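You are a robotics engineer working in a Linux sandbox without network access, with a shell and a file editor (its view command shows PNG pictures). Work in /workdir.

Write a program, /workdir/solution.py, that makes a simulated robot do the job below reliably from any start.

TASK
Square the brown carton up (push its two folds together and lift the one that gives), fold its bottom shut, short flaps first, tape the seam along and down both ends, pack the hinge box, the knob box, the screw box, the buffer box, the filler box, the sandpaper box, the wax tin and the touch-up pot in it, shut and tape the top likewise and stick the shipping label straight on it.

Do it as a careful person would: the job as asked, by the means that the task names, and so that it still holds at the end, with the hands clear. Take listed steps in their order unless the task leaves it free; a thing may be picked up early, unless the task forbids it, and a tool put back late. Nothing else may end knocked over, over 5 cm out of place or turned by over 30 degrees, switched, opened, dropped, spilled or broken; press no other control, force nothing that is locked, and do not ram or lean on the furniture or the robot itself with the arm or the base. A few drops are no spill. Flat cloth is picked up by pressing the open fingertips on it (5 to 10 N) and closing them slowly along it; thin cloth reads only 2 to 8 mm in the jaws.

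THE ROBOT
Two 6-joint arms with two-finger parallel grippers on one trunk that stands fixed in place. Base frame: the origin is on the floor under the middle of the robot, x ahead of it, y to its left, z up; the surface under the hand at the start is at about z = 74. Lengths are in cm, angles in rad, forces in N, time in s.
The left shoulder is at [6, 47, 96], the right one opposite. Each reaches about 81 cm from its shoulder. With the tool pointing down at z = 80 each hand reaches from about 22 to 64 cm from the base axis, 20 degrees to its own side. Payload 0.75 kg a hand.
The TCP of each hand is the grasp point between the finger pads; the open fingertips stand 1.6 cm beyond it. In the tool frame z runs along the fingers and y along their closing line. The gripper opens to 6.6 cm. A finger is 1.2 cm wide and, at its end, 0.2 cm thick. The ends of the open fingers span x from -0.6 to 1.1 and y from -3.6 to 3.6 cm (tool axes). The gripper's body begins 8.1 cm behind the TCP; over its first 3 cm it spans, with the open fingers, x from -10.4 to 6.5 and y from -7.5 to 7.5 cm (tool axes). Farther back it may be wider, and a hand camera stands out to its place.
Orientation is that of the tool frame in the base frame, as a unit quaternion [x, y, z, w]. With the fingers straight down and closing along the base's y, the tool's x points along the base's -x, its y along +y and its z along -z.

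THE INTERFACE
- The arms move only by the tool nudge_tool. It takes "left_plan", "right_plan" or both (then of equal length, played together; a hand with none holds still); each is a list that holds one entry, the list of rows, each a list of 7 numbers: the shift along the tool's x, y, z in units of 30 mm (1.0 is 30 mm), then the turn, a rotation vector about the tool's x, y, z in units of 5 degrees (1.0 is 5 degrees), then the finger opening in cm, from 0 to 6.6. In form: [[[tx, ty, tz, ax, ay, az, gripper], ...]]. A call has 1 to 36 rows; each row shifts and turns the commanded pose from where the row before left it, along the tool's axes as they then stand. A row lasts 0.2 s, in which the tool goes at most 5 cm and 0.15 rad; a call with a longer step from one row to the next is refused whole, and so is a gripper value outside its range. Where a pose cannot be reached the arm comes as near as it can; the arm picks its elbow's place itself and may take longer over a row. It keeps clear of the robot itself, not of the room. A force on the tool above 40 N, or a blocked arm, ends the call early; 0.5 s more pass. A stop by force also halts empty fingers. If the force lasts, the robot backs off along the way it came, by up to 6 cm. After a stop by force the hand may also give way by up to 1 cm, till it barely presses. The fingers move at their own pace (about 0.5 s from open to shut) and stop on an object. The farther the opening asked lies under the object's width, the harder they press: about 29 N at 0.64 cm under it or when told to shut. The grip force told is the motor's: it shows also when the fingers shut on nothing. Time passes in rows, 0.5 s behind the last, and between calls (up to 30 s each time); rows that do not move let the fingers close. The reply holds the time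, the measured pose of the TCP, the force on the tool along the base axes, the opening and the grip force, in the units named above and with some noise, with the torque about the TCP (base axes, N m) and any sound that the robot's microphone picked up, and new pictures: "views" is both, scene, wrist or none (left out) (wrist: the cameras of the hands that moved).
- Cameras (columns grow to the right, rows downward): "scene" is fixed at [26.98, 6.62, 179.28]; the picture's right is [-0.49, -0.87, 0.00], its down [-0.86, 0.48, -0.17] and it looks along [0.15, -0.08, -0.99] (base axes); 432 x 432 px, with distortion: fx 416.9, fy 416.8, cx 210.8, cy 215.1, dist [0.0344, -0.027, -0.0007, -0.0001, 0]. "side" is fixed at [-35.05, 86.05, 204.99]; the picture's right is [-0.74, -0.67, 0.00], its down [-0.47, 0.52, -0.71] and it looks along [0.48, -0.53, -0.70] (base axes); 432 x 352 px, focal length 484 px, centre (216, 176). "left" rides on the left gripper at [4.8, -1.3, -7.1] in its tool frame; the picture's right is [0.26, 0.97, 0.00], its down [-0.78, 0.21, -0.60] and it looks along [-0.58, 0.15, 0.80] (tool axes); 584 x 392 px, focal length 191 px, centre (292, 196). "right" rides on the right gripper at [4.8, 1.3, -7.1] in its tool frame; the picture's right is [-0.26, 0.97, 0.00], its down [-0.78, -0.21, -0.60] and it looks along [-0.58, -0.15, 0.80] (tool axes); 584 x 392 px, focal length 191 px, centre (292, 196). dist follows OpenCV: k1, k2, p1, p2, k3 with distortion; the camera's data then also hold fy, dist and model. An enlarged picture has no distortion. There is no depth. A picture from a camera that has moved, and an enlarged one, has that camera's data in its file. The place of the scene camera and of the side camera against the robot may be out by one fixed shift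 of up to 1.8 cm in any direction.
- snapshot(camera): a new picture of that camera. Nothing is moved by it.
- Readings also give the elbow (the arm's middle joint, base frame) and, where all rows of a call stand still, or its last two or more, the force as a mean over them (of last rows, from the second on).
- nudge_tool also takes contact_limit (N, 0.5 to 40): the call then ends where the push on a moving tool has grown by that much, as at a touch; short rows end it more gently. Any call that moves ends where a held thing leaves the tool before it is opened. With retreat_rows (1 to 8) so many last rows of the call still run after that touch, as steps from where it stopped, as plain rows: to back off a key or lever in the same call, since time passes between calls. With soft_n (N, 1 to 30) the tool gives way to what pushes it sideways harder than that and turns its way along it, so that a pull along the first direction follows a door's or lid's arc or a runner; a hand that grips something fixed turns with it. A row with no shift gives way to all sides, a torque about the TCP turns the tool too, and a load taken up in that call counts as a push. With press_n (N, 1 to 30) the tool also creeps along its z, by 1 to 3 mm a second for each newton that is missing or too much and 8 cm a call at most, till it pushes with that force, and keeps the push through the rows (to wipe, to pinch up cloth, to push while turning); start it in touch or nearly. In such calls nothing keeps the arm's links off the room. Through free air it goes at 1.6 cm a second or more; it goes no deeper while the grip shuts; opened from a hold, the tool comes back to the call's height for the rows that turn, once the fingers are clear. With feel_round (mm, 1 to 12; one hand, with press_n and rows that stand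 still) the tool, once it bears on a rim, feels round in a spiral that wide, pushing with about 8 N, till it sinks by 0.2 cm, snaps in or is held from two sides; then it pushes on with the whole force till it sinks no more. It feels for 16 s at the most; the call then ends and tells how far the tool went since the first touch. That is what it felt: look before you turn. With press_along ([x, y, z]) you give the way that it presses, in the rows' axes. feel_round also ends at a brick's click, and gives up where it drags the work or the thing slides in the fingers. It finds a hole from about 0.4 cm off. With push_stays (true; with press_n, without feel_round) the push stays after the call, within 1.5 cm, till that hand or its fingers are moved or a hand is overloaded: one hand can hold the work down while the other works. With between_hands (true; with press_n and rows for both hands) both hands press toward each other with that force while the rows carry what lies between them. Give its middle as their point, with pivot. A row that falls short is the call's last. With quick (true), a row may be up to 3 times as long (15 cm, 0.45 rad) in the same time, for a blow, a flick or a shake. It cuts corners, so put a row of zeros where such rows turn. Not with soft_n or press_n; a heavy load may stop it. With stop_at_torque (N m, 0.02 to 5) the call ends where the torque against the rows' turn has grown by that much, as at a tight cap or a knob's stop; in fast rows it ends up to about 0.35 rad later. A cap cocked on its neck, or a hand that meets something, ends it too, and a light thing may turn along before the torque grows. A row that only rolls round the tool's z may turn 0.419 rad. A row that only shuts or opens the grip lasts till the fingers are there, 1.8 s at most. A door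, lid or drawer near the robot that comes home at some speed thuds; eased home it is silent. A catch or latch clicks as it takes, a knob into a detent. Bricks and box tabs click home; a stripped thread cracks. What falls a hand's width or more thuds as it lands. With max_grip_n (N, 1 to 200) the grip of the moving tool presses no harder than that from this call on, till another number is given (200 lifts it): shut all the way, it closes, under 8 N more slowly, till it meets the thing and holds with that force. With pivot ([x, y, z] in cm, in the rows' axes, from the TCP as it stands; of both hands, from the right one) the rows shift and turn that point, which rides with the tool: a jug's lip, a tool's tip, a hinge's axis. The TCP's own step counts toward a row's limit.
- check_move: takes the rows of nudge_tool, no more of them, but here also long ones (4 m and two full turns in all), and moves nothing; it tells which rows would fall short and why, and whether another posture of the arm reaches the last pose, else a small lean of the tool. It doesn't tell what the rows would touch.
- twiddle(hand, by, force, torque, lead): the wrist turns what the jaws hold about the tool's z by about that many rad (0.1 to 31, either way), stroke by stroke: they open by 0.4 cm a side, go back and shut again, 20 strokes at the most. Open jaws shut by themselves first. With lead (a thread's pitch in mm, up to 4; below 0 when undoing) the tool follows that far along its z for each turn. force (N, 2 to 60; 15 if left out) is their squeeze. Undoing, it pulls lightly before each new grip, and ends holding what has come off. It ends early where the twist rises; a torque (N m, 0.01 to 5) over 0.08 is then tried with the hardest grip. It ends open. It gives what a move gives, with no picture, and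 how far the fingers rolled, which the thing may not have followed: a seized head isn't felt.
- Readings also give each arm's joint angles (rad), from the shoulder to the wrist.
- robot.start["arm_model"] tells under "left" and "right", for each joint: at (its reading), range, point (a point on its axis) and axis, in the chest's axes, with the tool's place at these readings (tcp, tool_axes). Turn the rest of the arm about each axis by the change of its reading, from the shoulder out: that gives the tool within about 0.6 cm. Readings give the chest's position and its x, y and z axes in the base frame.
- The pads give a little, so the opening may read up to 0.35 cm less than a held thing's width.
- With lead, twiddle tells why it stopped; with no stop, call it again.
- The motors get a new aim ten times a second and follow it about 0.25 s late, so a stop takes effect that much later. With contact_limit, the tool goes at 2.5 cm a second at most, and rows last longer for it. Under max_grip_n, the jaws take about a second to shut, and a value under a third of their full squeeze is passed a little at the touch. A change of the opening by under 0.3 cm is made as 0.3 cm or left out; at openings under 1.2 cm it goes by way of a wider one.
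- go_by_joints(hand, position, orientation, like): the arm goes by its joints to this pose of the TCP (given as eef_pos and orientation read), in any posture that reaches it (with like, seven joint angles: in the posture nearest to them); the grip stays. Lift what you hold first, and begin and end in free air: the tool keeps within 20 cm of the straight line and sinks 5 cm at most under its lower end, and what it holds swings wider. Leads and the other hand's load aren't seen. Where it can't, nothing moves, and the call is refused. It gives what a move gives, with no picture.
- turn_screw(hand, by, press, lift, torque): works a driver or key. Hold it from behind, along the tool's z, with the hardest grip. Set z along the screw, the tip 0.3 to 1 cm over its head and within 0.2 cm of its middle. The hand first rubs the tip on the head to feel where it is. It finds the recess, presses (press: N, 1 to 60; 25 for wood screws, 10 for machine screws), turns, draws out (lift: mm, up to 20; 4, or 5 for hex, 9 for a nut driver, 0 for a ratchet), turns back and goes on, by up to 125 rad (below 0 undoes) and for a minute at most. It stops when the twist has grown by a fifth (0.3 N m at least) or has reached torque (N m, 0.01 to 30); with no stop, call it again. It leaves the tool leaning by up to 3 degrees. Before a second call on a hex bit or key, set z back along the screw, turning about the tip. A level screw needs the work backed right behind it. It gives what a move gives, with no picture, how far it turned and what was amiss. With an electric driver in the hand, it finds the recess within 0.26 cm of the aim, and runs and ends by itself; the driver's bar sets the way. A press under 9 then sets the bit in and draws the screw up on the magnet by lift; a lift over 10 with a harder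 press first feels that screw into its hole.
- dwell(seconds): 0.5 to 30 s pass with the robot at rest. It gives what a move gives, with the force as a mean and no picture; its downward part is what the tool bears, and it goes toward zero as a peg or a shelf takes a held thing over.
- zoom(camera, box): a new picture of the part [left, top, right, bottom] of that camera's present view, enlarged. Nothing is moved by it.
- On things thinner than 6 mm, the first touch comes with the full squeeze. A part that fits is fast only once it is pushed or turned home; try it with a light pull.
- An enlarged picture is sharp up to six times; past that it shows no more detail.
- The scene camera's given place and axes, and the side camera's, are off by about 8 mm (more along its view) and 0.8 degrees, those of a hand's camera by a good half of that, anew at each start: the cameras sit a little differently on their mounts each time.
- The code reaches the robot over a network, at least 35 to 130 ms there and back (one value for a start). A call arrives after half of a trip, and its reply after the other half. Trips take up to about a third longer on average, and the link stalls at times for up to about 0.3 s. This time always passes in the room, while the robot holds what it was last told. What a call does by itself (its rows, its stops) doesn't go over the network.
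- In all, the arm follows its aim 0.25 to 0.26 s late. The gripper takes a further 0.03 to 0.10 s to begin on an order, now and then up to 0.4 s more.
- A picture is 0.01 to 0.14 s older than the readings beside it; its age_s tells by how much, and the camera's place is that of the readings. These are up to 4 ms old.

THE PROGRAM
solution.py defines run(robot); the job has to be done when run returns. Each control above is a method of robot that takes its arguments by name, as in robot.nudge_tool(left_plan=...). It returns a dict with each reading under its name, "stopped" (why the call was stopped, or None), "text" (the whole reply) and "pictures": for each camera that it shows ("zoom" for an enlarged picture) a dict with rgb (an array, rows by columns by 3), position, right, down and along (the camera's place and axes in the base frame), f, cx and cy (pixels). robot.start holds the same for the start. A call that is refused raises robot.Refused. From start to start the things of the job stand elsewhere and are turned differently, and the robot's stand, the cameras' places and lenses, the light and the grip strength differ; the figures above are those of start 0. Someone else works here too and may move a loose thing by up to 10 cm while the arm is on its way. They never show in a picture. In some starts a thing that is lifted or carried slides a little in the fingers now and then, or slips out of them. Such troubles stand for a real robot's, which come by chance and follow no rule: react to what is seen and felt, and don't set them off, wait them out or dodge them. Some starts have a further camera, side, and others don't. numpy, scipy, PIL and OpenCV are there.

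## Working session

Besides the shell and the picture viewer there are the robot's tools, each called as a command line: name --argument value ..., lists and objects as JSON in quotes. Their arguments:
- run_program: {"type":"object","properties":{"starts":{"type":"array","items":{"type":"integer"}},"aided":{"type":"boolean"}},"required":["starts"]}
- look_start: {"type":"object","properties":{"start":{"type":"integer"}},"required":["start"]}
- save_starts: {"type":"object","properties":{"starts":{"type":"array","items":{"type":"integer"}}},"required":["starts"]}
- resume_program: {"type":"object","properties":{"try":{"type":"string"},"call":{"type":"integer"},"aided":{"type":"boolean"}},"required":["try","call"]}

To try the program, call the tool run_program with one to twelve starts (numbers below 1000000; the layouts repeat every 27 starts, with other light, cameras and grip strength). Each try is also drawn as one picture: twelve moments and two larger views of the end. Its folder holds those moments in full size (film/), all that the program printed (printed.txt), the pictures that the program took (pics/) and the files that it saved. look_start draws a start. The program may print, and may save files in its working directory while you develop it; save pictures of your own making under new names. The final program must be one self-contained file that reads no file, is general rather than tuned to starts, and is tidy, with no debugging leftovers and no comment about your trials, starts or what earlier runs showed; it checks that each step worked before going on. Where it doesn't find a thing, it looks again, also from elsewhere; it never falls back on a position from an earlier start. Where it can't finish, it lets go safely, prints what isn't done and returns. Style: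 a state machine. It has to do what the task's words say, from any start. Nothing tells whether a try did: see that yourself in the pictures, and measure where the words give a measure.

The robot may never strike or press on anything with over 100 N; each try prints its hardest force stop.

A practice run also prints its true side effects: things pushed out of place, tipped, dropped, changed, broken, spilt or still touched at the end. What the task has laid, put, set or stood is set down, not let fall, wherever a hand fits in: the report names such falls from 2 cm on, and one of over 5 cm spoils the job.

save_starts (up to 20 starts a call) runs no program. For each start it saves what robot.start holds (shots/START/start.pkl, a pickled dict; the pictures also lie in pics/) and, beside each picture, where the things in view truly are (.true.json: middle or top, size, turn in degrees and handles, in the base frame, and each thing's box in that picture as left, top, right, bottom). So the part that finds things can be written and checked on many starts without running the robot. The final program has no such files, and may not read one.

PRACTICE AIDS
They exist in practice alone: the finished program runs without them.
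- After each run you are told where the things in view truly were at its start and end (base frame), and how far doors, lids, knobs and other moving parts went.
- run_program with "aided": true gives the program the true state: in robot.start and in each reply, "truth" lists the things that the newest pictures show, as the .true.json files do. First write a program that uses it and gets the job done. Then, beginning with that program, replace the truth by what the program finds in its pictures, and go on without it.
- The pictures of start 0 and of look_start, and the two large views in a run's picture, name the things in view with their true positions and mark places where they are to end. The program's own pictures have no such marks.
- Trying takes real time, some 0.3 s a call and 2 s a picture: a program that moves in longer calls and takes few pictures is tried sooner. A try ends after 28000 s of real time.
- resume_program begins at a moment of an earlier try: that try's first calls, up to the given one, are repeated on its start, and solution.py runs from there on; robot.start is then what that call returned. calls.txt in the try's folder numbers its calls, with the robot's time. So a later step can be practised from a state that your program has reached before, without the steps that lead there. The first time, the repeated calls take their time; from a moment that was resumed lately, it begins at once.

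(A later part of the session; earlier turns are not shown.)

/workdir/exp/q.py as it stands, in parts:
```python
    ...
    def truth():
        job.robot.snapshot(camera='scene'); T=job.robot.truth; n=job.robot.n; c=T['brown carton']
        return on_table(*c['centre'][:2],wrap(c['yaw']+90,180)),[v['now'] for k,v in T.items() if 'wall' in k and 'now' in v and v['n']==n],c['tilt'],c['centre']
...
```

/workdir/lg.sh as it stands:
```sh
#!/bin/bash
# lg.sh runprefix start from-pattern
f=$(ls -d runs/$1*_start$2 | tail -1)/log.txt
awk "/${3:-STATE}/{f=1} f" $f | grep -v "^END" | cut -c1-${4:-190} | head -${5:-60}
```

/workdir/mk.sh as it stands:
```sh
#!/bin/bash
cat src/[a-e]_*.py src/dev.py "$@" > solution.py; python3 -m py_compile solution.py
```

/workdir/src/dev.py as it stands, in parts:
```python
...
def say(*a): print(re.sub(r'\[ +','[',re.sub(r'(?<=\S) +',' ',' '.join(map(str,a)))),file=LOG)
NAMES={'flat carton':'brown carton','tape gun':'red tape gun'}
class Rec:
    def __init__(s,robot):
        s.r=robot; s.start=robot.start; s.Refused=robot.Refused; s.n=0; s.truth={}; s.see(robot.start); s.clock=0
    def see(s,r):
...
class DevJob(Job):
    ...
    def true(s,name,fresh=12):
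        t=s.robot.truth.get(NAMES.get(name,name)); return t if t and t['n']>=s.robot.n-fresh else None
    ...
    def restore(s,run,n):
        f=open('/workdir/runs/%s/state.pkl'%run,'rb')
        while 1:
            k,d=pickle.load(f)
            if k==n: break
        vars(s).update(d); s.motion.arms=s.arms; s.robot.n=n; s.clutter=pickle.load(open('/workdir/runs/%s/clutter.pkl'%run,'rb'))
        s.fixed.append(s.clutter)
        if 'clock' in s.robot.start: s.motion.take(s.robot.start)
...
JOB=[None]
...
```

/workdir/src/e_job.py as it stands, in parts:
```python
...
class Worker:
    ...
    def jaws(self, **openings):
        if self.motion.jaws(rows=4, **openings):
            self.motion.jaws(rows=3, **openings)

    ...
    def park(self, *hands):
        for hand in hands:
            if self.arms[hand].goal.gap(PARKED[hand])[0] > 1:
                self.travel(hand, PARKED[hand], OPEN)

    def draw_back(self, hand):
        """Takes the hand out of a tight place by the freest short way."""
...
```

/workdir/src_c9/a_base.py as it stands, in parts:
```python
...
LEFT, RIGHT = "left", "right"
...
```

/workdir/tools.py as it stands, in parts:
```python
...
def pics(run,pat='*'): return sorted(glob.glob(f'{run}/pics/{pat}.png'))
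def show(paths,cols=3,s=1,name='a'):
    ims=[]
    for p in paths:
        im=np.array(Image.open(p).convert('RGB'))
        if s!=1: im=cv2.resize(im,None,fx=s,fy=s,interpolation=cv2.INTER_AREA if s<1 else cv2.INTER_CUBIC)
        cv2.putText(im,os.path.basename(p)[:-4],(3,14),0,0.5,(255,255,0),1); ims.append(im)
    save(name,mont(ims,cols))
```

```bash
cd /workdir && ./lg.sh 078 31 "STATE stand" 200 24; echo; ./lg.sh 078 47 "STATE stand" 200 22; echo; ./lg.sh 077 35 "STATE stand" 200 26
```

```text
STATE stand 73 t 150
74 158 park:1533 r [27.9 -33.1 109.8] e[-0.1 -0.1 -0.2] F[1 0 -2] g6.6
  PLAN plan_standing 1.63 lift 10 early 1 yaw 45.0 swing 45 0.3s
  ROUTE left room 0.6 at 6/7 robot's stand 0.0s
75 160 stand:1867 l [21.8 -11.7 91.8] e[0.1 -0.2 0.1] F[0 6 2] g4.0
76 161 settle:382 l [21.7 -11.6 91.4] e[0. 0. -0.3] F[-2 -2 3] g4.0
77 162 settle:382 l [21.7 -11.5 91.3] e[0. 0.1 -0.4] F[0 -2 0] g4.0
78 163 settle:382 l [21.7 -11.4 91.3] e[0.1 0.1 -0.3] F[0 2 2] g4.0
79 164 stand:1869 l [25.9 -14.4 91.9] e[-0.2 -0.3 0.6] F[-1 7 2] g4.0
80 166 stand:1870 l [25.9 -14.6 91.9] e[-0.2 -0.4 0.6] F[-2 6 2] g0.2
81 168 stand:1873 l [26. -14.3 101.7] e[-0.1 -0.1 0. ] F[1 0 -6] g0.3
82 172 stand:1874 l [41.6 -1.7 103.6] e[-0.1 -0. -0.2] F[5 -8 0] g0.2
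83 174 stand:1875 l [41.6 -2. 99.1] e[0.1 -0. 0.5] F[-4 7 1] g0.2
84 176 measure_carton:1613 r [30. -14.9 113.7] e[-0. -0.2 0.2] F[-3 -4 -4] g6.6
86 178 measure_carton:1613 r [22.9 -24.2 110.4] e[0. 0.1 -0.1] F[3 2 3] g6.6
  CARTON stand bottom up 2 m0.78 [35.2 -8. 46.1] err [0.2 0. -0.2] yaw 1 tilt 90 wall [85.4]/86 flaps [0.0, -0.0, 0.2, -0.4] / [-2. -2. 0. -1.] 0.1s
STATE fold_short 87 t 178
88 183 clamp_short_flaps:1884 r [49.5 -18.9 107.9] e[-0.1 0. 0.3] F[-9 -5 -5] g6.6
89 184 clamp_short_flaps:1885 r [49.3 -18.4 98.7] e[0.1 0.2 0.1] F[4 2 2] g6.6
90 188 clamp_short_flaps:1886 r [46.5 -14.1 96.2] e[0. 0. 0.] F[0 -1 4] g6.6 stopped in row 19 (right hand): the force on the tool passed its limit at 40 N (the readings are from after the stop); the 
  NOTE 90 clamp_short_flaps:1886 stopped in row 19 (right hand): the force on the tool passed its limit at 40 N (the readings are from after the stop); the commanded pose is now the measured one
TROUBLE fold_short 90 stopped in row 19 (right hand): the force on the tool passed its limit at 40 N (the readings are from after the stop); the commanded pose is now the measured one [1896, 1886]
STATE recover 91 t 188
92 190 unhand:2203 l [42.1 -1.7 98.9] e[0.6 0.3 0.2] F[-1 1 0] g3.0 r [46.5 -14.2 96.2] e[0. -0.1 -0. ] F[0 -1 2] g6.6

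STATE stand 81 t 167
82 172 park:1533 r [28. -33.2 110. ] e[-0. -0.3 -0. ] F[1 0 -5] g6.6
  PLAN plan_standing 2.33 lift 10 early 1 yaw 45.0 swing 35 0.2s
83 178 stand:1867 l [28.1 -4.9 91.7] e[0.3 0.2 0.1] F[1 -2 2] g4.0
84 179 settle:382 l [27.9 -5. 91.8] e[0.2 0.1 0.1] F[1 -1 3] g4.0
85 181 stand:1869 l [31.4 -8.7 91.2] e[-0.1 -0.1 -0.1] F[-3 7 4] g4.0
86 182 stand:1870 l [31.5 -8.8 91.4] e[-0.1 -0.3 0.1] F[-2 6 3] g0.2
87 184 stand:1873 l [31.5 -8.6 101.1] e[-0.1 -0. -0.6] F[-2 0 -5] g0.2
88 191 stand:1874 l [42.1 -1.6 103.2] e[-0. -0. -0.4] F[-6 9 -5] g0.2
89 193 stand:1875 l [42.2 -1.8 98.8] e[0.3 0. 0.3] F[-5 8 -1] g0.2
90 194 measure_carton:1613 r [30.4 -14.8 113.8] e[-0.2 -0.1 0.3] F[-5 -5 -5] g6.6
92 197 measure_carton:1613 r [23.2 -24.2 110.4] e[-0.1 0. -0.1] F[3 2 5] g6.6
  CARTON stand bottom up 2 m0.73 [34.3 -6.2 44.6] err [0.2 -0.2 -0.2] yaw -0 tilt 90 wall [88.3]/92 flaps [-0.0, 0.0, 0.4, 0.5] / [-6. 3. 3. 0.] 0.1s
STATE fold_short 93 t 197
94 202 clamp_short_flaps:1884 r [49.2 -17.4 107.8] e[-0.1 0.1 0.2] F[-10 -7 -7] g6.6
95 203 clamp_short_flaps:1885 r [49. -17.2 98.8] e[-0. -0. 0.2] F[8 4 3] g6.6
96 207 clamp_short_flaps:1886 r [45.8 -13.4 98. ] e[0. 0. 0.] F[-4 -6 -2] g6.6 stopped in row 19 (right hand): the force on the tool passed its limit at 45 N (the readings are from after the stop); th
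  NOTE 96 clamp_short_flaps:1886 stopped in row 19 (right hand): the force on the tool passed its limit at 45 N (the readings are from after the stop); the commanded pose is now the measured one
TROUBLE fold_short 96 stopped in row 19 (right hand): the force on the tool passed its limit at 45 N (the readings are from after the stop); the commanded pose is now the measured one [1896, 1886]
STATE recover 97 t 207
98 209 unhand:2203 l [42.7 -1.3 98.5] e[0.9 0.5 -0. ] F[-1 2 0] g2.9 r [45.8 -13.5 98.2] e[0. -0. 0.1] F[-3 -4 0] g6.6
99 210 draw_back:1547 l [42. 0.6 105.5] e[0.5 0.7 0.6] F[1 -1 -2] g2.9

STATE stand 68 t 155
69 160 park:1522 r [28. -33.2 110.1] e[0. -0.3 0.1] F[1 -1 -4] g6.6
  PLAN plan_standing 2.33 lift 10 early 1 yaw 45.0 swing 35 0.2s
70 163 stand:1824 l [24. -5.9 91. ] e[0.3 0.4 -0.4] F[-1 -2 3] g4.0
71 164 settle:382 l [23.7 -6.5 91.4] e[-0. -0.3 -0. ] F[0 6 2] g4.0
72 165 settle:382 l [23.9 -6.1 91.1] e[0.1 0.1 -0.3] F[0 -2 1] g4.0
73 166 settle:382 l [23.6 -6.1 91.1] e[-0.1 0.1 -0.3] F[1 0 0] g4.0
74 168 stand:1826 l [27.9 -9.2 91.2] e[-0.1 -0.1 0.2] F[-2 6 2] g4.0
75 170 stand:1827 l [27.9 -9.5 91.6] e[-0.1 -0.4 0.6] F[-1 3 5] g0.3
76 172 stand:1830 l [28. -9.2 102.5] e[-0.2 -0.1 -0. ] F[0 -1 -5] g0.2
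77 176 stand:1831 l [42.1 -1.1 103.2] e[-0.1 -0.1 -0.4] F[0 0 1] g0.2
78 179 stand:1832 l [41.3 -1.9 98.5] e[0.1 0.1 -0.2] F[-5 8 -2] g0.2
79 180 measure_carton:1588 r [29.9 -14.8 113.8] e[-0. -0.1 0.2] F[-4 -5 -4] g6.6
81 183 measure_carton:1588 r [22.9 -24.2 110.4] e[0. 0. -0.] F[2 2 4] g6.6
  CARTON stand bottom up 2 m0.67 [34. -8.1 45. ] err [0.8 -0.1 -1.9] yaw -1 tilt 95 wall [86.7]/88 flaps [-0.0, 0.0, 0.2, -5.1] / [-3. -8. 24. -8.] 0.1s
STATE fold_short 82 t 183
83 187 clamp_short_flaps:1841 r [48.5 -19.3 107.6] e[0. 0. -0.] F[-9 -6 -6] g6.6
84 189 clamp_short_flaps:1842 r [48.1 -18.8 99. ] e[-0. 0.2 0.4] F[2 0 3] g6.6
85 195 clamp_short_flaps:1843 r [44. -14.3 89.2] e[-0.1 0.4 0.6] F[0 1 7] g6.6
86 196 clamp_short_flaps:1847 r [44.1 -14.4 88.8] e[-0.1 0.3 0.5] F[0 2 6] g4.5
87 198 clamp_short_flaps:1848 r [44.4 -14.7 88.8] e[0.3 0. 0.5] F[1 -1 9] g0.8
88 199 fold_short:1854 l [41.2 -2.2 98.4] e[0. -0.2 -0.3] F[-1 2 0] g3.0
89 201 fold_short:1856 l [39.3 1. 103.9] e[-0.2 -0.1 0.3] F[5 -8 1] g3.0
90 203 measure_carton:1588 l [28.2 -0.7 112.2] e[-0.1 -0.1 -0.1] F[-4 9 -7] g6.6
92 206 measure_carton:1588 l [34.8 9.7 106.8] e[-0.1 -0.1 0.2] F[6 -6 1] g6.6
  CARTON fold_short bottom up 2 m0.90 [34. -8.2 47.2] err [0.2 -0.6 -0. ] yaw -1 tilt 90 wall [85.4]/88 flaps [172.0, 0.0, 0.2, -0.9] / [170. 5. -2. -2.] 0.1s
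```

```bash
cd /workdir && ls runs/078_start31/pics | head -80 | tr '\n' ' '; sed -n 86,93p runs/078_start31/calls.txt | cut -c1-200; cat tools.py | head -60; cat tv.py
```

```text
000_left.json 000_left.png 000_right.json 000_right.png 000_scene.json 000_scene.png 000_side.json 000_side.png 001_left.json 001_left.png 001_right.json 001_right.png 002_left.json 002_left.png 002_right.json 002_right.png 003_left.json 003_left.png 003_right.json 003_right.png 005_left.json 005_left.png 005_right.json 005_right.png 006_left.json 006_left.png 006_right.json 006_right.png 007_left.json 007_left.png 007_right.json 007_right.png 009_left.json 009_left.png 009_right.json 009_right.png 010_left.json 010_left.png 010_right.json 010_right.png 015_left.json 015_left.png 028_left.json 028_left.png 031_left.json 031_left.png 040_left.json 040_left.png 047_right.json 047_right.png 054_left.json 054_left.png 055_right.json 055_right.png 078_left.json 078_left.png 080_left.json 080_left.png 082_right.json 082_right.png 084_right.json 084_right.png 087_left.json 087_left.png 089_left.json 089_left.png 091_right.json 091_right.png 093_right.json 093_right.png 107_right.json 107_right.png 110_right.json 110_right.png 115_scene.json 115_scene.png 123_left.json 123_left.png 125_left.json 125_left.png 86 178.5 s nudge_tool
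87 178.6 s snapshot
88 182.7 s nudge_tool
89 184.0 s nudge_tool
90 188.3 s nudge_tool
91 188.3 s snapshot
92 189.9 s nudge_tool
93 191.4 s nudge_tool
import pickle, json, numpy as np, cv2
from PIL import Image
def st(i): return pickle.load(open(f'shots/{i}/start.pkl','rb'))
def truth(i):
    import glob
    out={}
    for f in sorted(glob.glob(f'shots/{i}/pics/*.true.json')):
        for t in json.load(open(f))['things']: out.setdefault(t['name'],t)
    return out
def save(name,img,s=1):
    if s!=1: img=cv2.resize(img,None,fx=s,fy=s,interpolation=cv2.INTER_CUBIC)
    Image.fromarray(img).save('v/'+name+'.png')
def mont(ims,cols):
    h=max(i.shape[0] for i in ims); w=max(i.shape[1] for i in ims)
    rows=(len(ims)+cols-1)//cols
    M=np.zeros((h*rows,w*cols,3),np.uint8)
    for k,i in enumerate(ims): M[k//cols*h:k//cols*h+i.shape[0],k%cols*w:k%cols*w+i.shape[1]]=i
    return M
import glob, sys, os
def lastrun():
    return sorted(glob.glob('runs/*'))[-1]
def pic(path):
    d=json.load(open(path[:-4]+'.json')); d={k:(np.array(v) if isinstance(v,list) else v) for k,v in d.items()}
    d['rgb']=np.array(Image.open(path).convert('RGB')); return d
def pics(run,pat='*'): return sorted(glob.glob(f'{run}/pics/{pat}.png'))
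def show(paths,cols=3,s=1,name='a'):
    ims=[]
    for p in paths:
        im=np.array(Image.open(p).convert('RGB'))
        if s!=1: im=cv2.resize(im,None,fx=s,fy=s,interpolation=cv2.INTER_AREA if s<1 else cv2.INTER_CUBIC)
        cv2.putText(im,os.path.basename(p)[:-4],(3,14),0,0.5,(255,255,0),1); ims.append(im)
    save(name,mont(ims,cols))
import sys,os,pickle,types,runpy
os.makedirs('/tmp/tv',exist_ok=True); os.chdir('/tmp/tv'); globals().update(runpy.run_path('/workdir/solution.py')); os.chdir('/workdir')
from tools import save,mont
PAINT=np.uint8([(0,0,0),(255,0,255),(60,90,60),(180,140,90),(130,130,130),(255,255,255),(0,0,255),(0,200,200),(255,255,0),(255,0,0),(255,128,0),(140,0,200),(0,255,0)])
def records(run,tag=None):
    f=open('runs/%s/views.pkl'%run,'rb')
    while 1:
        try: t,n,V,more,T=pickle.load(f)
        except EOFError: return
        if tag in(None,t):
            for v in V: v.rgb=cv2.imdecode(v.rgb,1); v.develop()
            yield n,V,more,T
def overlay(v,shapes,col=(255,0,255),im=None,s=1):
    im=cv2.resize(np.clip(v.rgb*v.arm.gain,0,255).astype(np.uint8),None,fx=s,fy=s,interpolation=cv2.INTER_CUBIC) if im is None else im
    for sh in shapes:
        l=v.local(sh); l=l[l[:,2]>1]
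        if len(l): cv2.polylines(im,[cv2.convexHull(np.int32(((v.pixels(l)+.5)*s-.5)*16))],True,col,1,cv2.LINE_AA,4)
    return im
def truegun(T,G):
    t=T['red tape gun']; d=unit(np.array(t['centre'])-t['handles'][0]); z=unit(G.R[:,2]-d*(d@G.R[:,2])); return Pose(t['centre'],axes(z,turn(z,-10.36)@d))
```

```bash
cd /workdir && ./lg.sh 078 31 "STATE recover 91" 200 16; ./lg.sh 078 29 "STATE fold_short 155" 220 40; python3 -c "
from tools import *
show(['runs/078_start31/pics/115_scene.png',pics('runs/078_start47','*scene')[1],pics('runs/078_start47','*scene')[2]],3,1.2)"
```

```text
STATE recover 91 t 188
92 190 unhand:2203 l [42.1 -1.7 98.9] e[0.6 0.3 0.2] F[-1 1 0] g3.0 r [46.5 -14.2 96.2] e[0. -0.1 -0. ] F[0 -1 2] g6.6
93 191 draw_back:1547 l [41. 0.3 105.8] e[0.3 0.5 0.8] F[1 -1 -4] g3.0
94 193 draw_back:1547 r [45.7 -14.8 103.1] e[-0. 0.1 0.1] F[1 0 -4] g6.6
95 195 park:1533 l [27.7 33.1 110.1] e[-0.3 0.2 0.1] F[5 -4 3] g6.6
96 198 park:1533 r [28. -33. 110.] e[0. 0. 0.] F[4 2 3] g6.6
STATE assess 96 t 198
97 200 measure_carton:1613 l [28.1 0.2 113.6] e[0.6 0.3 0.9] F[-3 8 -5] g6.6
99 203 measure_carton:1613 l [15. 3.3 108.3] e[0.2 -0.1 0.5] F[0 -7 1] g6.6
101 205 measure_carton:1613 r [29.8 -14.6 113.9] e[0.1 -0.1 0.4] F[-4 -5 -4] g6.6
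103 207 measure_carton:1613 r [22.6 -24.1 110.5] e[-0.1 0.1 0.1] F[3 2 3] g6.6
  CARTON assess bottom up 4 m0.89 [37.4 -30.8 41.6] err [-0.1 0.1 -0. ] yaw -0 tilt 90 wall [82.2]/83 flaps [14.1, 0.1, 0.2, -1.3] / [11. 0. -4. -4.] 1.1s
STATE fold_short 104 t 207
  WARN clamp_short_flaps:1884 left slack -17 at 17/18 q=[70. 52. 11. 16. 112. -69.]
105 213 clamp_short_flaps:1884 l [19.2 -7. 103.4] e[0. 0. 0.] F[-2 8 -1] g6.6 left hand out of reach, approached as far as the arm can: row 17 (row 17: the arm is stretched; short by 0.6 cm and 0.087 
  NOTE 105 clamp_short_flaps:1884 left hand out of reach, approached as far as the arm can: row 17 (row 17: the arm is stretched; short by 0.6 cm and 0.087 rad)
STATE fold_short 155 t 313
156 317 clamp_short_flaps:1884 r [48.8 -19.7 107.7] e[-0.1 -0.1 0.1] F[-8 -4 -5] g6.6
157 318 clamp_short_flaps:1885 r [48.6 -19.1 98.9] e[-0.1 -0. 0.3] F[2 1 2] g6.6
158 324 clamp_short_flaps:1886 r [47.5 -16. 93.1] e[2.5 -1.3 4.4] F[6 -14 31] g6.4
159 325 clamp_short_flaps:1890 r [46.8 -15.1 92.9] e[1.9 -0.4 4.6] F[2 -9 36] g4.3
160 326 clamp_short_flaps:1891 r [45.6 -13.6 92.8] e[0.7 1.2 4.5] F[-6 -2 35] g0.0
161 328 fold_short:1897 l [41.3 -2.1 99.1] e[-0. -0.2 0.6] F[-2 3 1] g3.0
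162 329 fold_short:1899 l [38.9 0.5 103.8] e[-0. -0.1 0.4] F[5 -7 2] g3.0
163 332 measure_carton:1613 l [32. 2.2 112.4] e[-0.5 -0.2 0.7] F[-5 6 -6] g6.6
165 334 measure_carton:1613 l [37.2 14.7 107.3] e[0.2 -0.2 0.5] F[7 -3 1] g6.6
  CARTON fold_short bottom up 2 m0.48 [34.8 -8.1 45. ] err [-0.7 -0.7 -0.4] yaw 0 tilt 90 wall [78.3]/79 flaps [24.2, 0.0, 0.2, -3.0] / [170. 4. 3. -8.] 0.1s
167 336 measure_carton:1616 l [37.1 7.9 108.4] e[-0.1 -0.1 0.3] F[-7 5 -4] g6.6
169 338 measure_carton:1616 l [37. 18.2 101.3] e[0.3 -0.2 0.4] F[7 -2 -2] g6.6
  CARTON fold_short bottom up 4 m0.55 [35. -7.9 45.2] err [-0.6 -0.4 -0.4] yaw 1 tilt 90 wall [78.5]/79 flaps [24.2, 0.0, None, -2.9] / [170. 6. 1. -5.] 1.0s
171 345 clamp_short_flaps:1884 l [19.7 5.7 107.5] e[-0.1 -0. -0.1] F[-3 7 -5] g6.6
172 346 clamp_short_flaps:1885 l [20. 5.3 98.6] e[-0.1 0. -0. ] F[0 0 3] g6.6
173 352 clamp_short_flaps:1886 l [24.1 -1.4 94.2] e[0.5 -1.4 5.6] F[7 -14 29] g6.6
174 353 clamp_short_flaps:1890 l [24. -1.2 93.9] e[0.4 -1.3 5.5] F[5 -7 32] g4.6
175 355 clamp_short_flaps:1891 l [24. -0.9 93.1] e[0.4 -1. 4.8] F[2 -2 27] g0.0
176 358 fold_short:1908 l [23.5 -2.4 92.8] e[0. 0. 0.] F[-2 1 6] g0.9 r [47.3 -13.1 92.8] e[0. 0. 0.] F[-2 -2 5] g0.0 stopped in row 10 (left hand): the force on the tool passed its limit at 45 N (the readings are from a
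  NOTE 176 fold_short:1908 stopped in row 10 (left hand): the force on the tool passed its limit at 45 N (the readings are from after the stop); the commanded pose is now the measured one
TROUBLE fold_short 176 stopped in row 10 (left hand): the force on the tool passed its limit at 45 N (the readings are from after the stop); the commanded pose is now the measured one [1908, 1515]
STATE recover 177 t 358
178 360 unhand:2203 l [22.5 -2.4 92.8] e[-1. -0.1 0. ] F[-8 4 5] g2.8 r [48.6 -14.6 92.9] e[1.2 -1.5 0.1] F[8 -8 0] g2.8
179 361 draw_back:1547 l [23.4 -1.5 100. ] e[0.4 0.3 0.4] F[1 0 -4] g3.0
180 363 draw_back:1547 r [47.5 -13.2 99. ] e[0. 0.1 0. ] F[0 0 -4] g3.0
181 366 park:1533 l [28.1 33.3 109.8] e[0.1 0.3 -0.2] F[5 -3 3] g6.6
182 368 park:1533 r [27.7 -32.9 110.3] e[-0.3 0.1 0.3] F[5 4 4] g6.6
STATE assess 182 t 368
183 371 measure_carton:1613 l [28.6 -0. 111.6] e[0.6 0.5 -0.2] F[-4 8 -5] g6.6
185 374 measure_carton:1613 l [15.6 3.1 106.9] e[0.3 0.2 0.1] F[-2 -9 1] g6.6
187 376 measure_carton:1613 r [30.4 -14.6 112.8] e[0.2 0.3 0.3] F[-4 -4 -4] g6.6
189 378 measure_carton:1613 r [19. -14.1 106.9] e[-0. 0.8 0.2] F[0 6 3] g6.6
  CARTON assess bottom up 4 m0.90 [37.4 -28.1 37.8] err [-0.1 -0.5 -0. ] yaw -1 tilt 90 wall [80.2]/85 flaps [11.3, 34.1, -3.9, -1.3] / [18. 108. -2. -2.] 1.0s
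STATE fold_short 190 t 378
  ROUTE left room -0.4 at 16/19 other arm 1.0s
  WARN clamp_short_flaps:1884 left slack -17 at 18/19 q=[69. 51. 11. 16. 114. -72.]
191 385 clamp_short_flaps:1884 l [21.3 -6. 103.2] e[0.4 0.1 0.1] F[-3 4 -2] g6.6
  ROUTE right room -0.2 at 0/28 other arm 0.1s
192 391 clamp_short_flaps:1884 r [49.4 -41.2 107.7] e[-0.5 -0.2 0.1] F[-8 0 -4] g6.6
```

View /workdir/v/a.png

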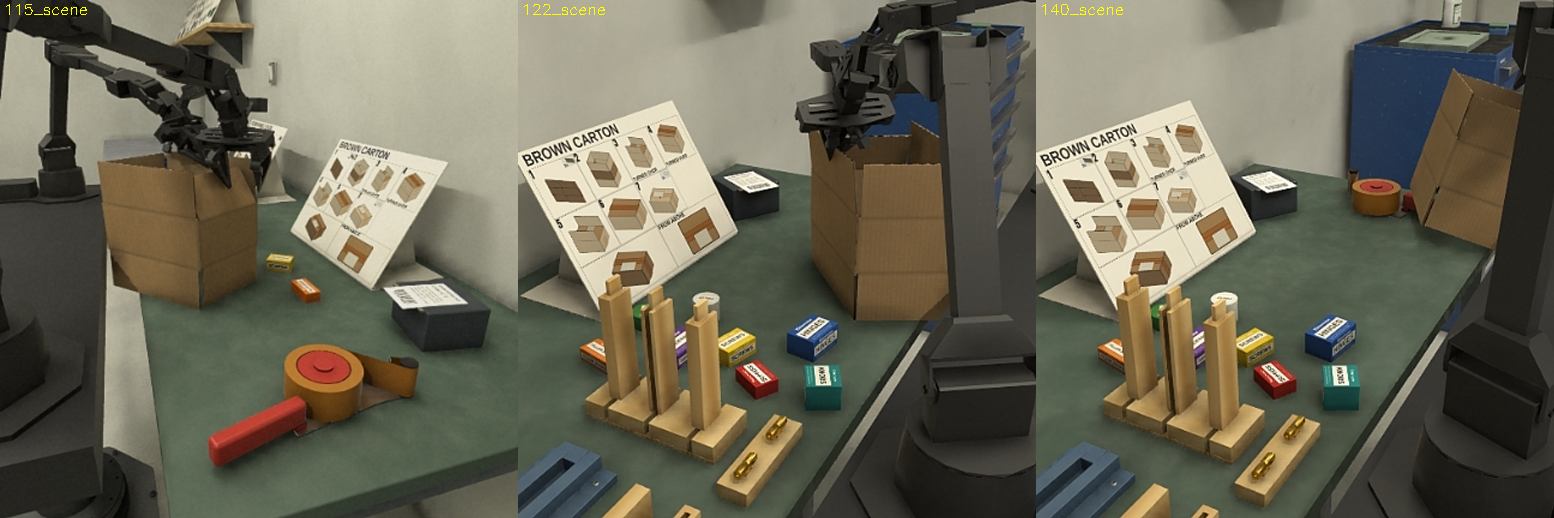

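```bash
cd /workdir && cat > exp/x1.py <<'EOF'

def run(robot):
    job=JOB[0]=DevJob(robot); job.restore('078_start31',87); job.robot.n=91
    for a in job.arms.values(): a.aim=a.joints.copy(); a.command=a.reported
    job.arms[LEFT].grip=0
    def T(tag):
        r=job.robot.snapshot(camera='scene'); t=job.true('brown carton'); say(tag,r.get('clock'),t and (t['centre'],t['yaw'],t['tilt']),{k[13:]:v['now'] for k,v in job.robot.truth.items() if 'now' in v and v['n']==job.robot.n})
    T('a')
    job.jaws(left=3); T('open')
    for k in range(3): job.robot.dwell(seconds=1); T('wait')
    job.draw_back(LEFT); T('left out')
    for k in range(3): job.robot.dwell(seconds=1); T('wait')
    job.draw_back(RIGHT); T('right out')
    for k in range(10): job.robot.dwell(seconds=1); T('wait')
    job.park(LEFT); T('left parked')
    job.park(RIGHT); T('right parked')
EOF
./mk.sh exp/x1.py
```

```text
(no output)
```

resume_program --try "078_start31" --call 91 --aided true

```text
start 31: the program ran to its end; ended at 224 s after 43 calls; force stops 1, the hardest at 40 N; side effects: none; picture: runs/079_start31/film.png
truly, at the start (base frame, cm): brown carton middle [35.8, -15.6, 74.2], turned -90.0 degrees; hinge box middle [34.7, 16.6, 75.8], turned 121.0 degrees; brown carton inside top [31.3, -15.6, 82.8], turned -90.0 degrees; knob box middle [33.5, 3.8, 76.0], turned -55.0 degrees; screw box middle [57.4, -5.9, 75.4], turned -35.0 degrees; buffer box middle [39.5, 24.7, 75.1], turned -2.0 degrees; filler box middle [57.6, -20.7, 75.1], turned 94.0 degrees; sandpaper box middle [48.0, 22.0, 75.2], turned 88.0 degrees; wax tin middle [46.1, 8.0, 75.3], turned -178.0 degrees; touch-up pot middle [54.6, 13.8, 76.0], turned -63.0 degrees; shipping label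 middle [70.9, -40.3, 81.5], turned -99.0 degrees; brown carton left wall middle [35.8, -12.1, 74.9], turned to 2.0 degrees (shut 90.0, open 0.0); brown carton back wall middle [35.8, -32.6, 75.2], turned to 178.0 degrees (shut 90.0, open 0.0); brown carton front top flap middle [45.2, -15.6, 74.2], turned to 0.0 degrees (shut 90.0, open 0.0); brown carton left top flap middle [44.8, -12.1, 74.9], turned to 0.0 degrees (shut 90.0, open 0.0); brown carton front bottom flap middle [26.4, -15.6, 74.2], turned to 0.0 degrees (shut 90.0, open 0.0)
truly, at the end (base frame, cm): brown carton middle [31.0, -35.4, 87.6], turned -44.0 degrees; hinge box middle [60.3, 43.1, 75.8], turned 176.0 degrees; brown carton inside top [37.1, -29.2, 92.1], turned -44.0 degrees; knob box middle [56.9, 22.1, 76.0], turned 64.0 degrees; screw box middle [57.4, -5.9, 75.4], turned -35.0 degrees; buffer box middle [39.5, 24.7, 75.1], turned -2.0 degrees; filler box middle [57.6, -20.7, 75.1], turned 94.0 degrees; sandpaper box middle [48.0, 22.0, 75.2], turned 88.0 degrees; wax tin middle [46.1, 8.0, 75.3], turned -178.0 degrees; touch-up pot middle [54.6, 13.8, 76.0], turned -63.0 degrees; shipping label middle [70.9, -40.3, 81.5], turned -99.0 degrees; brown carton front bottom flap middle [31.1, -35.4, 97.0], turned to 0.2 degrees (shut 90.0, open 0.0); brown carton left bottom flap middle [29.0, -21.2, 96.6], turned to 0.1 degrees (shut 90.0, open 0.0); brown carton right bottom flap middle [45.6, -37.5, 96.5], turned to 14.2 degrees (shut 90.0, open 0.0); brown carton back bottom flap middle [44.3, -24.0, 97.0], turned to -1.3 degrees (shut 90.0, open 0.0); brown carton left wall middle [28.9, -21.2, 87.6], turned to 85.1 degrees (shut 90.0, open 0.0)
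truly, parts that move: brown carton left wall turns from 90 (shut) to 0 (open) degrees: 2 at the start, 2 to 92.7 on the way, 85.1 at the end; brown carton back wall turns from 90 (shut) to 0 (open) degrees: 178 at the start, 45 to 178 on the way, 97.7 at the end; brown carton front top flap turns from 90 (shut) to 0 (open) degrees: 0 at the start, 0 to 0 on the way, 0 at the end; brown carton left top flap turns from 90 (shut) to 0 (open) degrees: 0 at the start, 0 to 0 on the way, 0 at the end; brown carton front bottom flap turns from 90 (shut) to 0 (open) degrees: 0 at the start, 0 to 0.2 on the way, 0.2 at the end; brown carton left bottom flap turns from 90 (shut) to 0 (open) degrees: 0 at the start, 0 to 0.1 on the way, 0.1 at the end; brown carton right wall turns from 90 (shut) to 0 (open) degrees: 2 at the start, 2 to 135 on the way, 82.3 at the end; brown carton back top flap turns from 90 (shut) to 0 (open) degrees: 0 at the start, 0 to 0 on the way, 0 at the end
```

```bash
cd /workdir && cat runs/079*/log.txt | cut -c1-260
```

```text
a None ([27.3, -11.6, 87.7], -46.0, 90) {'back bottom flap': -4.6, 'right bottom flap': 34.6, 'right wall': 79.8, 'back wall': 100.2, 'left bottom flap': -0.0}
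93 190 run:2463 l [42.1 -1.7 98.9] e[-0.1 -0.1 -0. ] F[-1 2 0] g3.0
open None ([27.4, -11.7, 87.7], -46.0, 90) {'back bottom flap': -3.9, 'right bottom flap': 33.6, 'right wall': 80.5, 'back wall': 99.5, 'left bottom flap': -0.0}
wait None ([27.4, -11.7, 87.6], -46.0, 90) {'back bottom flap': -3.6, 'right bottom flap': 32.7, 'right wall': 80.6, 'back wall': 99.4, 'left bottom flap': -0.0}
wait None ([27.4, -11.7, 87.6], -46.0, 90) {'back bottom flap': -3.3, 'right bottom flap': 32.1, 'right wall': 80.8, 'back wall': 99.2, 'left bottom flap': -0.0}
wait None ([27.4, -11.7, 87.6], -46.0, 90) {'back bottom flap': -3.1, 'right bottom flap': 31.5, 'right wall': 80.9, 'back wall': 99.1, 'left bottom flap': -0.0}
101 196 draw_back:1547 l [40.4 -0.3 105.2] e[-0.2 -0.1 0.2] F[0 -1 -4] g3.0
left out None ([27.4, -11.7, 87.6], -46.0, 90) {'back bottom flap': -2.9, 'right bottom flap': 31.0, 'right wall': 81.0, 'back wall': 99.0, 'left bottom flap': -0.0}
wait None ([27.4, -11.7, 87.6], -46.0, 90) {'back bottom flap': -2.8, 'right bottom flap': 30.6, 'right wall': 81.1, 'back wall': 98.9, 'left bottom flap': -0.0}
wait None ([27.4, -11.7, 87.6], -46.0, 90) {'back bottom flap': -2.7, 'right bottom flap': 30.2, 'right wall': 81.2, 'back wall': 98.8, 'left bottom flap': -0.0}
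wait None ([27.4, -11.7, 87.6], -46.0, 90) {'back bottom flap': -2.6, 'right bottom flap': 29.9, 'right wall': 81.2, 'back wall': 98.8, 'left bottom flap': -0.0}
109 203 draw_back:1547 r [45.6 -14.7 103.3] e[-0.1 0.1 0.2] F[1 1 -4] g6.6
right out None ([27.9, -15.9, 91.4], -40.0, 95) {'back bottom flap': -1.4, 'right bottom flap': 13.2, 'right wall': 82.3, 'back wall': 97.7, 'right top flap': -0.0}
wait None ([28.1, -16.1, 91.4], -40.0, 95) {'back bottom flap': -1.4, 'right bottom flap': 13.1, 'right wall': 82.3, 'back wall': 97.7, 'right top flap': -0.0}
wait None ([28.2, -16.3, 91.5], -39.0, 95) {'back bottom flap': -1.4, 'right bottom flap': 13.0, 'right wall': 82.3, 'back wall': 97.7, 'right top flap': -0.0}
wait None ([28.3, -16.5, 91.5], -39.0, 95) {'back bottom flap': -1.4, 'right bottom flap': 13.0, 'right wall': 82.3, 'back wall': 97.7, 'right top flap': -0.0}
wait None ([28.4, -16.6, 91.5], -38.0, 95) {'back bottom flap': -1.4, 'right bottom flap': 13.0, 'right wall': 82.3, 'back wall': 97.7, 'right top flap': -0.0}
wait None ([28.5, -16.8, 91.5], -38.0, 95) {'back bottom flap': -1.4, 'right bottom flap': 13.0, 'right wall': 82.3, 'back wall': 97.7, 'right top flap': -0.0}
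wait None ([28.6, -16.9, 91.5], -37.0, 94) {'back bottom flap': -1.4, 'right bottom flap': 13.0, 'right wall': 82.3, 'back wall': 97.7, 'right top flap': -0.0}
wait None ([28.7, -17.0, 91.5], -37.0, 94) {'back bottom flap': -1.4, 'right bottom flap': 13.0, 'right wall': 82.3, 'back wall': 97.7, 'right top flap': -0.0}
wait None ([28.8, -17.2, 91.5], -37.0, 94) {'back bottom flap': -1.4, 'right bottom flap': 13.0, 'right wall': 82.3, 'back wall': 97.7, 'right top flap': -0.0}
wait None ([28.8, -17.3, 91.5], -36.0, 94) {'back bottom flap': -1.4, 'right bottom flap': 13.0, 'right wall': 82.3, 'back wall': 97.7, 'right top flap': -0.0}
wait None ([28.9, -17.4, 91.4], -36.0, 94) {'back bottom flap': -1.4, 'right bottom flap': 13.0, 'right wall': 82.3, 'back wall': 97.7, 'right top flap': -0.0}
131 221 park:1533 l [28. 32.8 109.8] e[0. -0.2 -0.2] F[4 -4 2] g6.6
left parked None ([29.0, -17.6, 91.4], -35.0, 94) {'back bottom flap': -1.4, 'right bottom flap': 13.0, 'right wall': 82.3, 'back wall': 97.7, 'right top flap': -0.0}
133 224 park:1533 r [28. -33.1 110.1] e[0. -0.1 0.1] F[5 4 3] g6.6
right parked None ([31.0, -35.4, 87.6], -44.0, 90) {'back bottom flap': -1.3, 'right bottom flap': 14.2, 'left bottom flap': 0.1, 'front bottom flap': 0.2, 'left wall': 85.1}
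```

```bash
cd /workdir && ./lg.sh 078 29 "STATE open_up 58" 200 22; ./lg.sh 078 29 "STATE open_up 113" 200 24;  ./lg.sh 078 31 "STATE fetch_gun 168" 170 28
```

```text
STATE open_up 58 t 120
  PLAN plan_squaring 4.64 slide [0. 0.] shift 6 x 0 stop (27, 40, 0) fork (27, 0) 1.4s
59 124 meet_folds:1755 r [36.8 -34.1 81. ] e[-0.1 0.5 0. ] F[1 0 2] g0.0
60 128 meet_folds:1756 l [39.6 9.4 80.8] e[-0.1 -0. -0.2] F[2 -1 3] g0.0
61 129 settle:382 r [36.8 -34.7 80.9] e[-0.1 -0.1 -0.1] F[4 1 -4] g0.0
62 130 settle:382 l [39.5 9.5 81. ] e[-0.2 0.1 -0. ] F[5 -4 -3] g0.0
63 131 settle:382 l [39.8 9.2 81.5] e[0.1 -0.2 0.5] F[0 1 -3] g0.0
  SEE flat carton True m0.81 moved 0.2 err [0.4 -0.4] 1
66 133 open_up:1769 l [39.4 9.7 76.1] e[0.2 0.1 0.1] F[0 -1 3] g0.0 r [38.3 -34.4 76.1] e[0.1 0.1 0.1] F[-4 -1 3] g0.0
67 135 open_up:1770 l [39.6 9.5 73.9] e[0.4 -0.1 0.5] F[-7 5 6] g0.0 r [38.4 -34.2 73.9] e[0.3 0.2 0.5] F[-12 -4 15] g0.0
68 136 gives:1784 l [39.7 9.4 74.6] e[0.4 -0.2 0.5] F[4 -4 -4] g0.0 r [38. -34.2 74.8] e[-0.1 0.2 -0. ] F[5 0 -5] g0.0
69 136 gives:1784 l [39.5 9.3 74.3] e[0.3 0.1 0.2] F[-5 4 3] g0.0 r [38. -33.9 74.8] e[-0.1 0.2 0. ] F[1 -1 -2] g0.0
70 137 gives:1784 l [39.5 9. 74.1] e[0.3 0.1 0.1] F[-6 4 2] g0.0 r [38.2 -33.6 74.8] e[0. 0.2 0.1] F[-3 0 -1] g0.0
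71 138 gives:1784 l [39.6 8.6 74.2] e[0.4 0. 0.2] F[-5 4 2] g0.0 r [38.3 -33.2 74.9] e[0.2 0.3 0.2] F[-4 0 1] g0.0
72 139 gives:1784 l [39.6 8.3 74.1] e[0.4 0. 0.1] F[-6 4 3] g0.0 r [38.4 -32.9 74.9] e[0.2 0.2 0.2] F[-4 -2 3] g0.0
73 140 gives:1787 l [40.1 8.2 73.8] e[1. 1.5 -0.2] F[-10 29 13] g0.0 r [38.9 -32.9 74.7] e[0.7 -1.4 0.1] F[-9 -25 11] g0.0
  SQUEEZE 27 2.97
74 144 gives:1790 l [40.1 8.4 73.9] e[1. 0.8 0.1] F[8 2 -2] g0.0 r [38.7 -30.6 82.7] e[0.5 -0.7 0.2] F[-1 -10 -1] g0.0
75 148 bend:1809 l [40.4 4.5 73.9] e[0. 0. 0.] F[-1 1 4] g0.0 r [38.8 -25.3 90.4] e[0. 0. 0.] F[3 -1 2] g0.0 stopped in row 15 (left hand): the force on the tool passed its limit at 40 N (the readings
  NOTE 75 bend:1809 stopped in row 15 (left hand): the force on the tool passed its limit at 40 N (the readings are from after the stop); the commanded pose is now the measured one
TROUBLE open_up 75 stopped in row 15 (left hand): the force on the tool passed its limit at 40 N (the readings are from after the stop); the commanded pose is now the measured one [1775, 1809]
STATE recover 76 t 148
STATE open_up 113 t 230
  PLAN plan_squaring 4.61 slide [0. 0.] shift 6 x 0 stop (27, 40, 0) fork (27, 0) 1.4s
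114 237 meet_folds:1755 r [37.2 -32.8 81.1] e[-0.1 0.2 0.1] F[5 1 -4] g0.0
115 240 meet_folds:1756 l [40.9 10.7 81.5] e[0.4 -0.2 0.5] F[-4 3 2] g0.0
116 241 settle:382 l [40.4 10.9 80.8] e[-0. 0. -0.2] F[3 -1 3] g0.0
  SEE flat carton True m0.80 moved 0.2 err [0.4 -0.4] -0
119 242 open_up:1769 l [40.5 11.1 75.9] e[0.1 0. -0.1] F[2 0 3] g0.0 r [38.2 -32.7 76.1] e[0.2 0.2 0.1] F[-4 0 2] g0.0
120 244 open_up:1770 l [40.6 10.9 73.9] e[0.2 -0.2 0.5] F[-5 4 6] g0.0 r [38.4 -32.8 73.9] e[0.4 0.1 0.5] F[-12 -6 22] g0.0
121 245 gives:1784 l [40.8 10.8 74.5] e[0.3 -0.2 0.3] F[4 -3 -6] g0.0 r [37.9 -32.7 74.6] e[-0.1 0.2 -0.2] F[6 2 -6] g0.0
122 246 gives:1784 l [40.6 10.8 74.4] e[0.2 0.1 0.3] F[-5 4 2] g0.0 r [37.9 -32.3 74.6] e[-0.2 0.2 -0.2] F[-2 -1 -2] g0.0
123 247 gives:1784 l [40.6 10.4 74.1] e[0.3 0.1 0.2] F[-6 6 3] g0.0 r [38.2 -32. 74.8] e[0.2 0.3 -0.1] F[2 1 -4] g0.0
124 248 gives:1784 l [40.6 10.2 74.1] e[0.3 0.1 0.2] F[-5 4 3] g0.0 r [38.2 -31.7 74.9] e[0.2 0.2 -0. ] F[-2 -1 -2] g0.0
125 249 gives:1784 l [40.6 9.8 74.1] e[0.2 0.1 0.2] F[-5 5 3] g0.0 r [38.3 -31.4 74.9] e[0.3 0.3 0. ] F[-4 -2 2] g0.0
126 250 gives:1787 l [41.2 9.8 73.8] e[1. 1.6 -0.2] F[-9 25 10] g0.0 r [38.8 -31.4 74.7] e[0.6 -1.4 -0.1] F[-9 -22 10] g0.0
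  SQUEEZE 23 3.04
127 254 gives:1790 l [41.3 9.8 73.9] e[1. 0.8 0.2] F[8 2 -4] g0.0 r [38.6 -29. 82.8] e[0.3 -0.7 0.3] F[-1 -9 0] g0.0
128 258 bend:1809 l [41.1 4.3 73.8] e[1.1 0.7 0.2] F[5 7 0] g0.0 r [39.2 -20. 91.3] e[0.4 -0.3 1. ] F[-9 -10 12] g0.0
129 260 bend:1810 l [40.7 7.3 83. ] e[0.4 -0.3 0.3] F[6 -5 -4] g0.0
130 263 park:1533 l [28.1 32.7 110.4] e[0. -0.3 0.4] F[1 0 -3] g6.6
131 266 bend:1812 r [40.4 -6.8 86.4] e[0.9 0.1 1.9] F[-7 -11 16] g0.0
133 277 bend:1814 r [38.2 -24.2 96.7] e[-0.2 0. 0.1] F[0 0 -4] g0.0
STATE assess 133 t 277
134 280 measure_carton:1613 l [28.2 0. 108.5] e[-0.2 -0.1 -0.2] F[-3 8 -3] g6.6
136 283 measure_carton:1613 l [16.5 1.9 99.7] e[0.1 0.2 -0.4] F[-1 -8 0] g6.6
STATE fetch_gun 168 t 353
  PLAN plan_gun_grip off 0 0.0s
170 362 fetch_gun:1934 r [40.5 -55.2 87.7] e[-0. 0.3 -0.1] F[-5 2 0] g5.0
  SEE tape gun True m0.93 moved 0.8 err [-0.3 0.3] 2
172 363 fetch_gun:1939 r [39.8 -54.7 80.6] e[-0.2 0.4 -0.1] F[1 -2 2] g5.0
173 364 settle:382 r [39.8 -54.9 80.5] e[-0.2 0.2 -0.3] F[-2 0 2] g5.0
174 365 settle:382 r [40.3 -55.2 80.8] e[0.3 -0.1 0.1] F[-5 1 1] g5.0
175 366 settle:382 r [39.7 -55.1 80.5] e[-0.3 0.1 -0.2] F[2 -1 2] g5.0
176 368 fetch_gun:1941 r [39.9 -54.8 74.8] e[-0.1 0.3 0. ] F[1 0 3] g5.0
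177 369 fetch_gun:1942 r [39.8 -54.8 74.7] e[-0.1 0.3 -0.1] F[0 -2 6] g2.2
178 373 fetch_gun:1948 r [36. -56.4 92.4] e[-0.1 -0.1 -0.4] F[1 -1 -8] g2.2
180 384 fetch_gun:1949 r [58.5 -24.9 103.9] e[0.2 -0.4 -0.7] F[-10 -1 -7] g2.2
181 384 settle:382 r [58.6 -24.6 104.6] e[0.2 -0. -0.1] F[2 1 -7] g2.2
183 387 measure_gun:1957 l [40.2 -4.6 108.3] e[-0.1 -0.1 0.2] F[-4 7 -2] g6.6
  GUN m0.73 2 [0.1 0. -0.35] 10.2 roller err [-1.45 0.17 1.23] nominal err [2.1 -0.17 0.29]
STATE tape 184 t 387
185 389 tape:1978 l [29.5 -2.5 102.2] e[-0.2 0.1 -0.4] F[0 0 0] g6.6
186 392 tape:1979 l [29.6 -3.6 93.6] e[-0.1 -0.9 2.7] F[-4 4 24] g6.5
  PLAN plan_tape_start -40 0.0s
187 394 tape:1981 r [59.5 -24.8 100.1] e[0.2 -0.1 -0.6] F[12 0 -4] g2.2
188 395 stick:1973 r [57.3 -23.3 100.1] e[0.3 -0.6 -0.5] F[12 -1 -4] g2.2
189 396 stick:1973 r [57.2 -23.2 100.2] e[0.4 -0.7 -0.5] F[13 -1 -5] g2.2
190 397 stick:1973 r [56.9 -23.1 100.1] e[0.5 -1. -0.5] F[14 -2 -5] g2.2
191 397 stick:1973 r [56.6 -23. 100.2] e[0.7 -1.2 -0.5] F[14 -3 -4] g2.2
192 398 stick:1973 r [56.6 -22.9 101. ] e[0.4 -0.8 -0.5] F[2 -2 -9] g2.2
193 399 stick:1973 r [56.8 -22.9 99.4] e[0.5 -0.8 -0.6] F[4 -2 -1] g2.2
194 400 stick:1973 r [56.4 -22.7 100. ] e[0.9 -1.2 -0.7] F[14 -4 -6] g2.2
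TROUBLE tape 194 the tape does not stick [1982, 1976]
```

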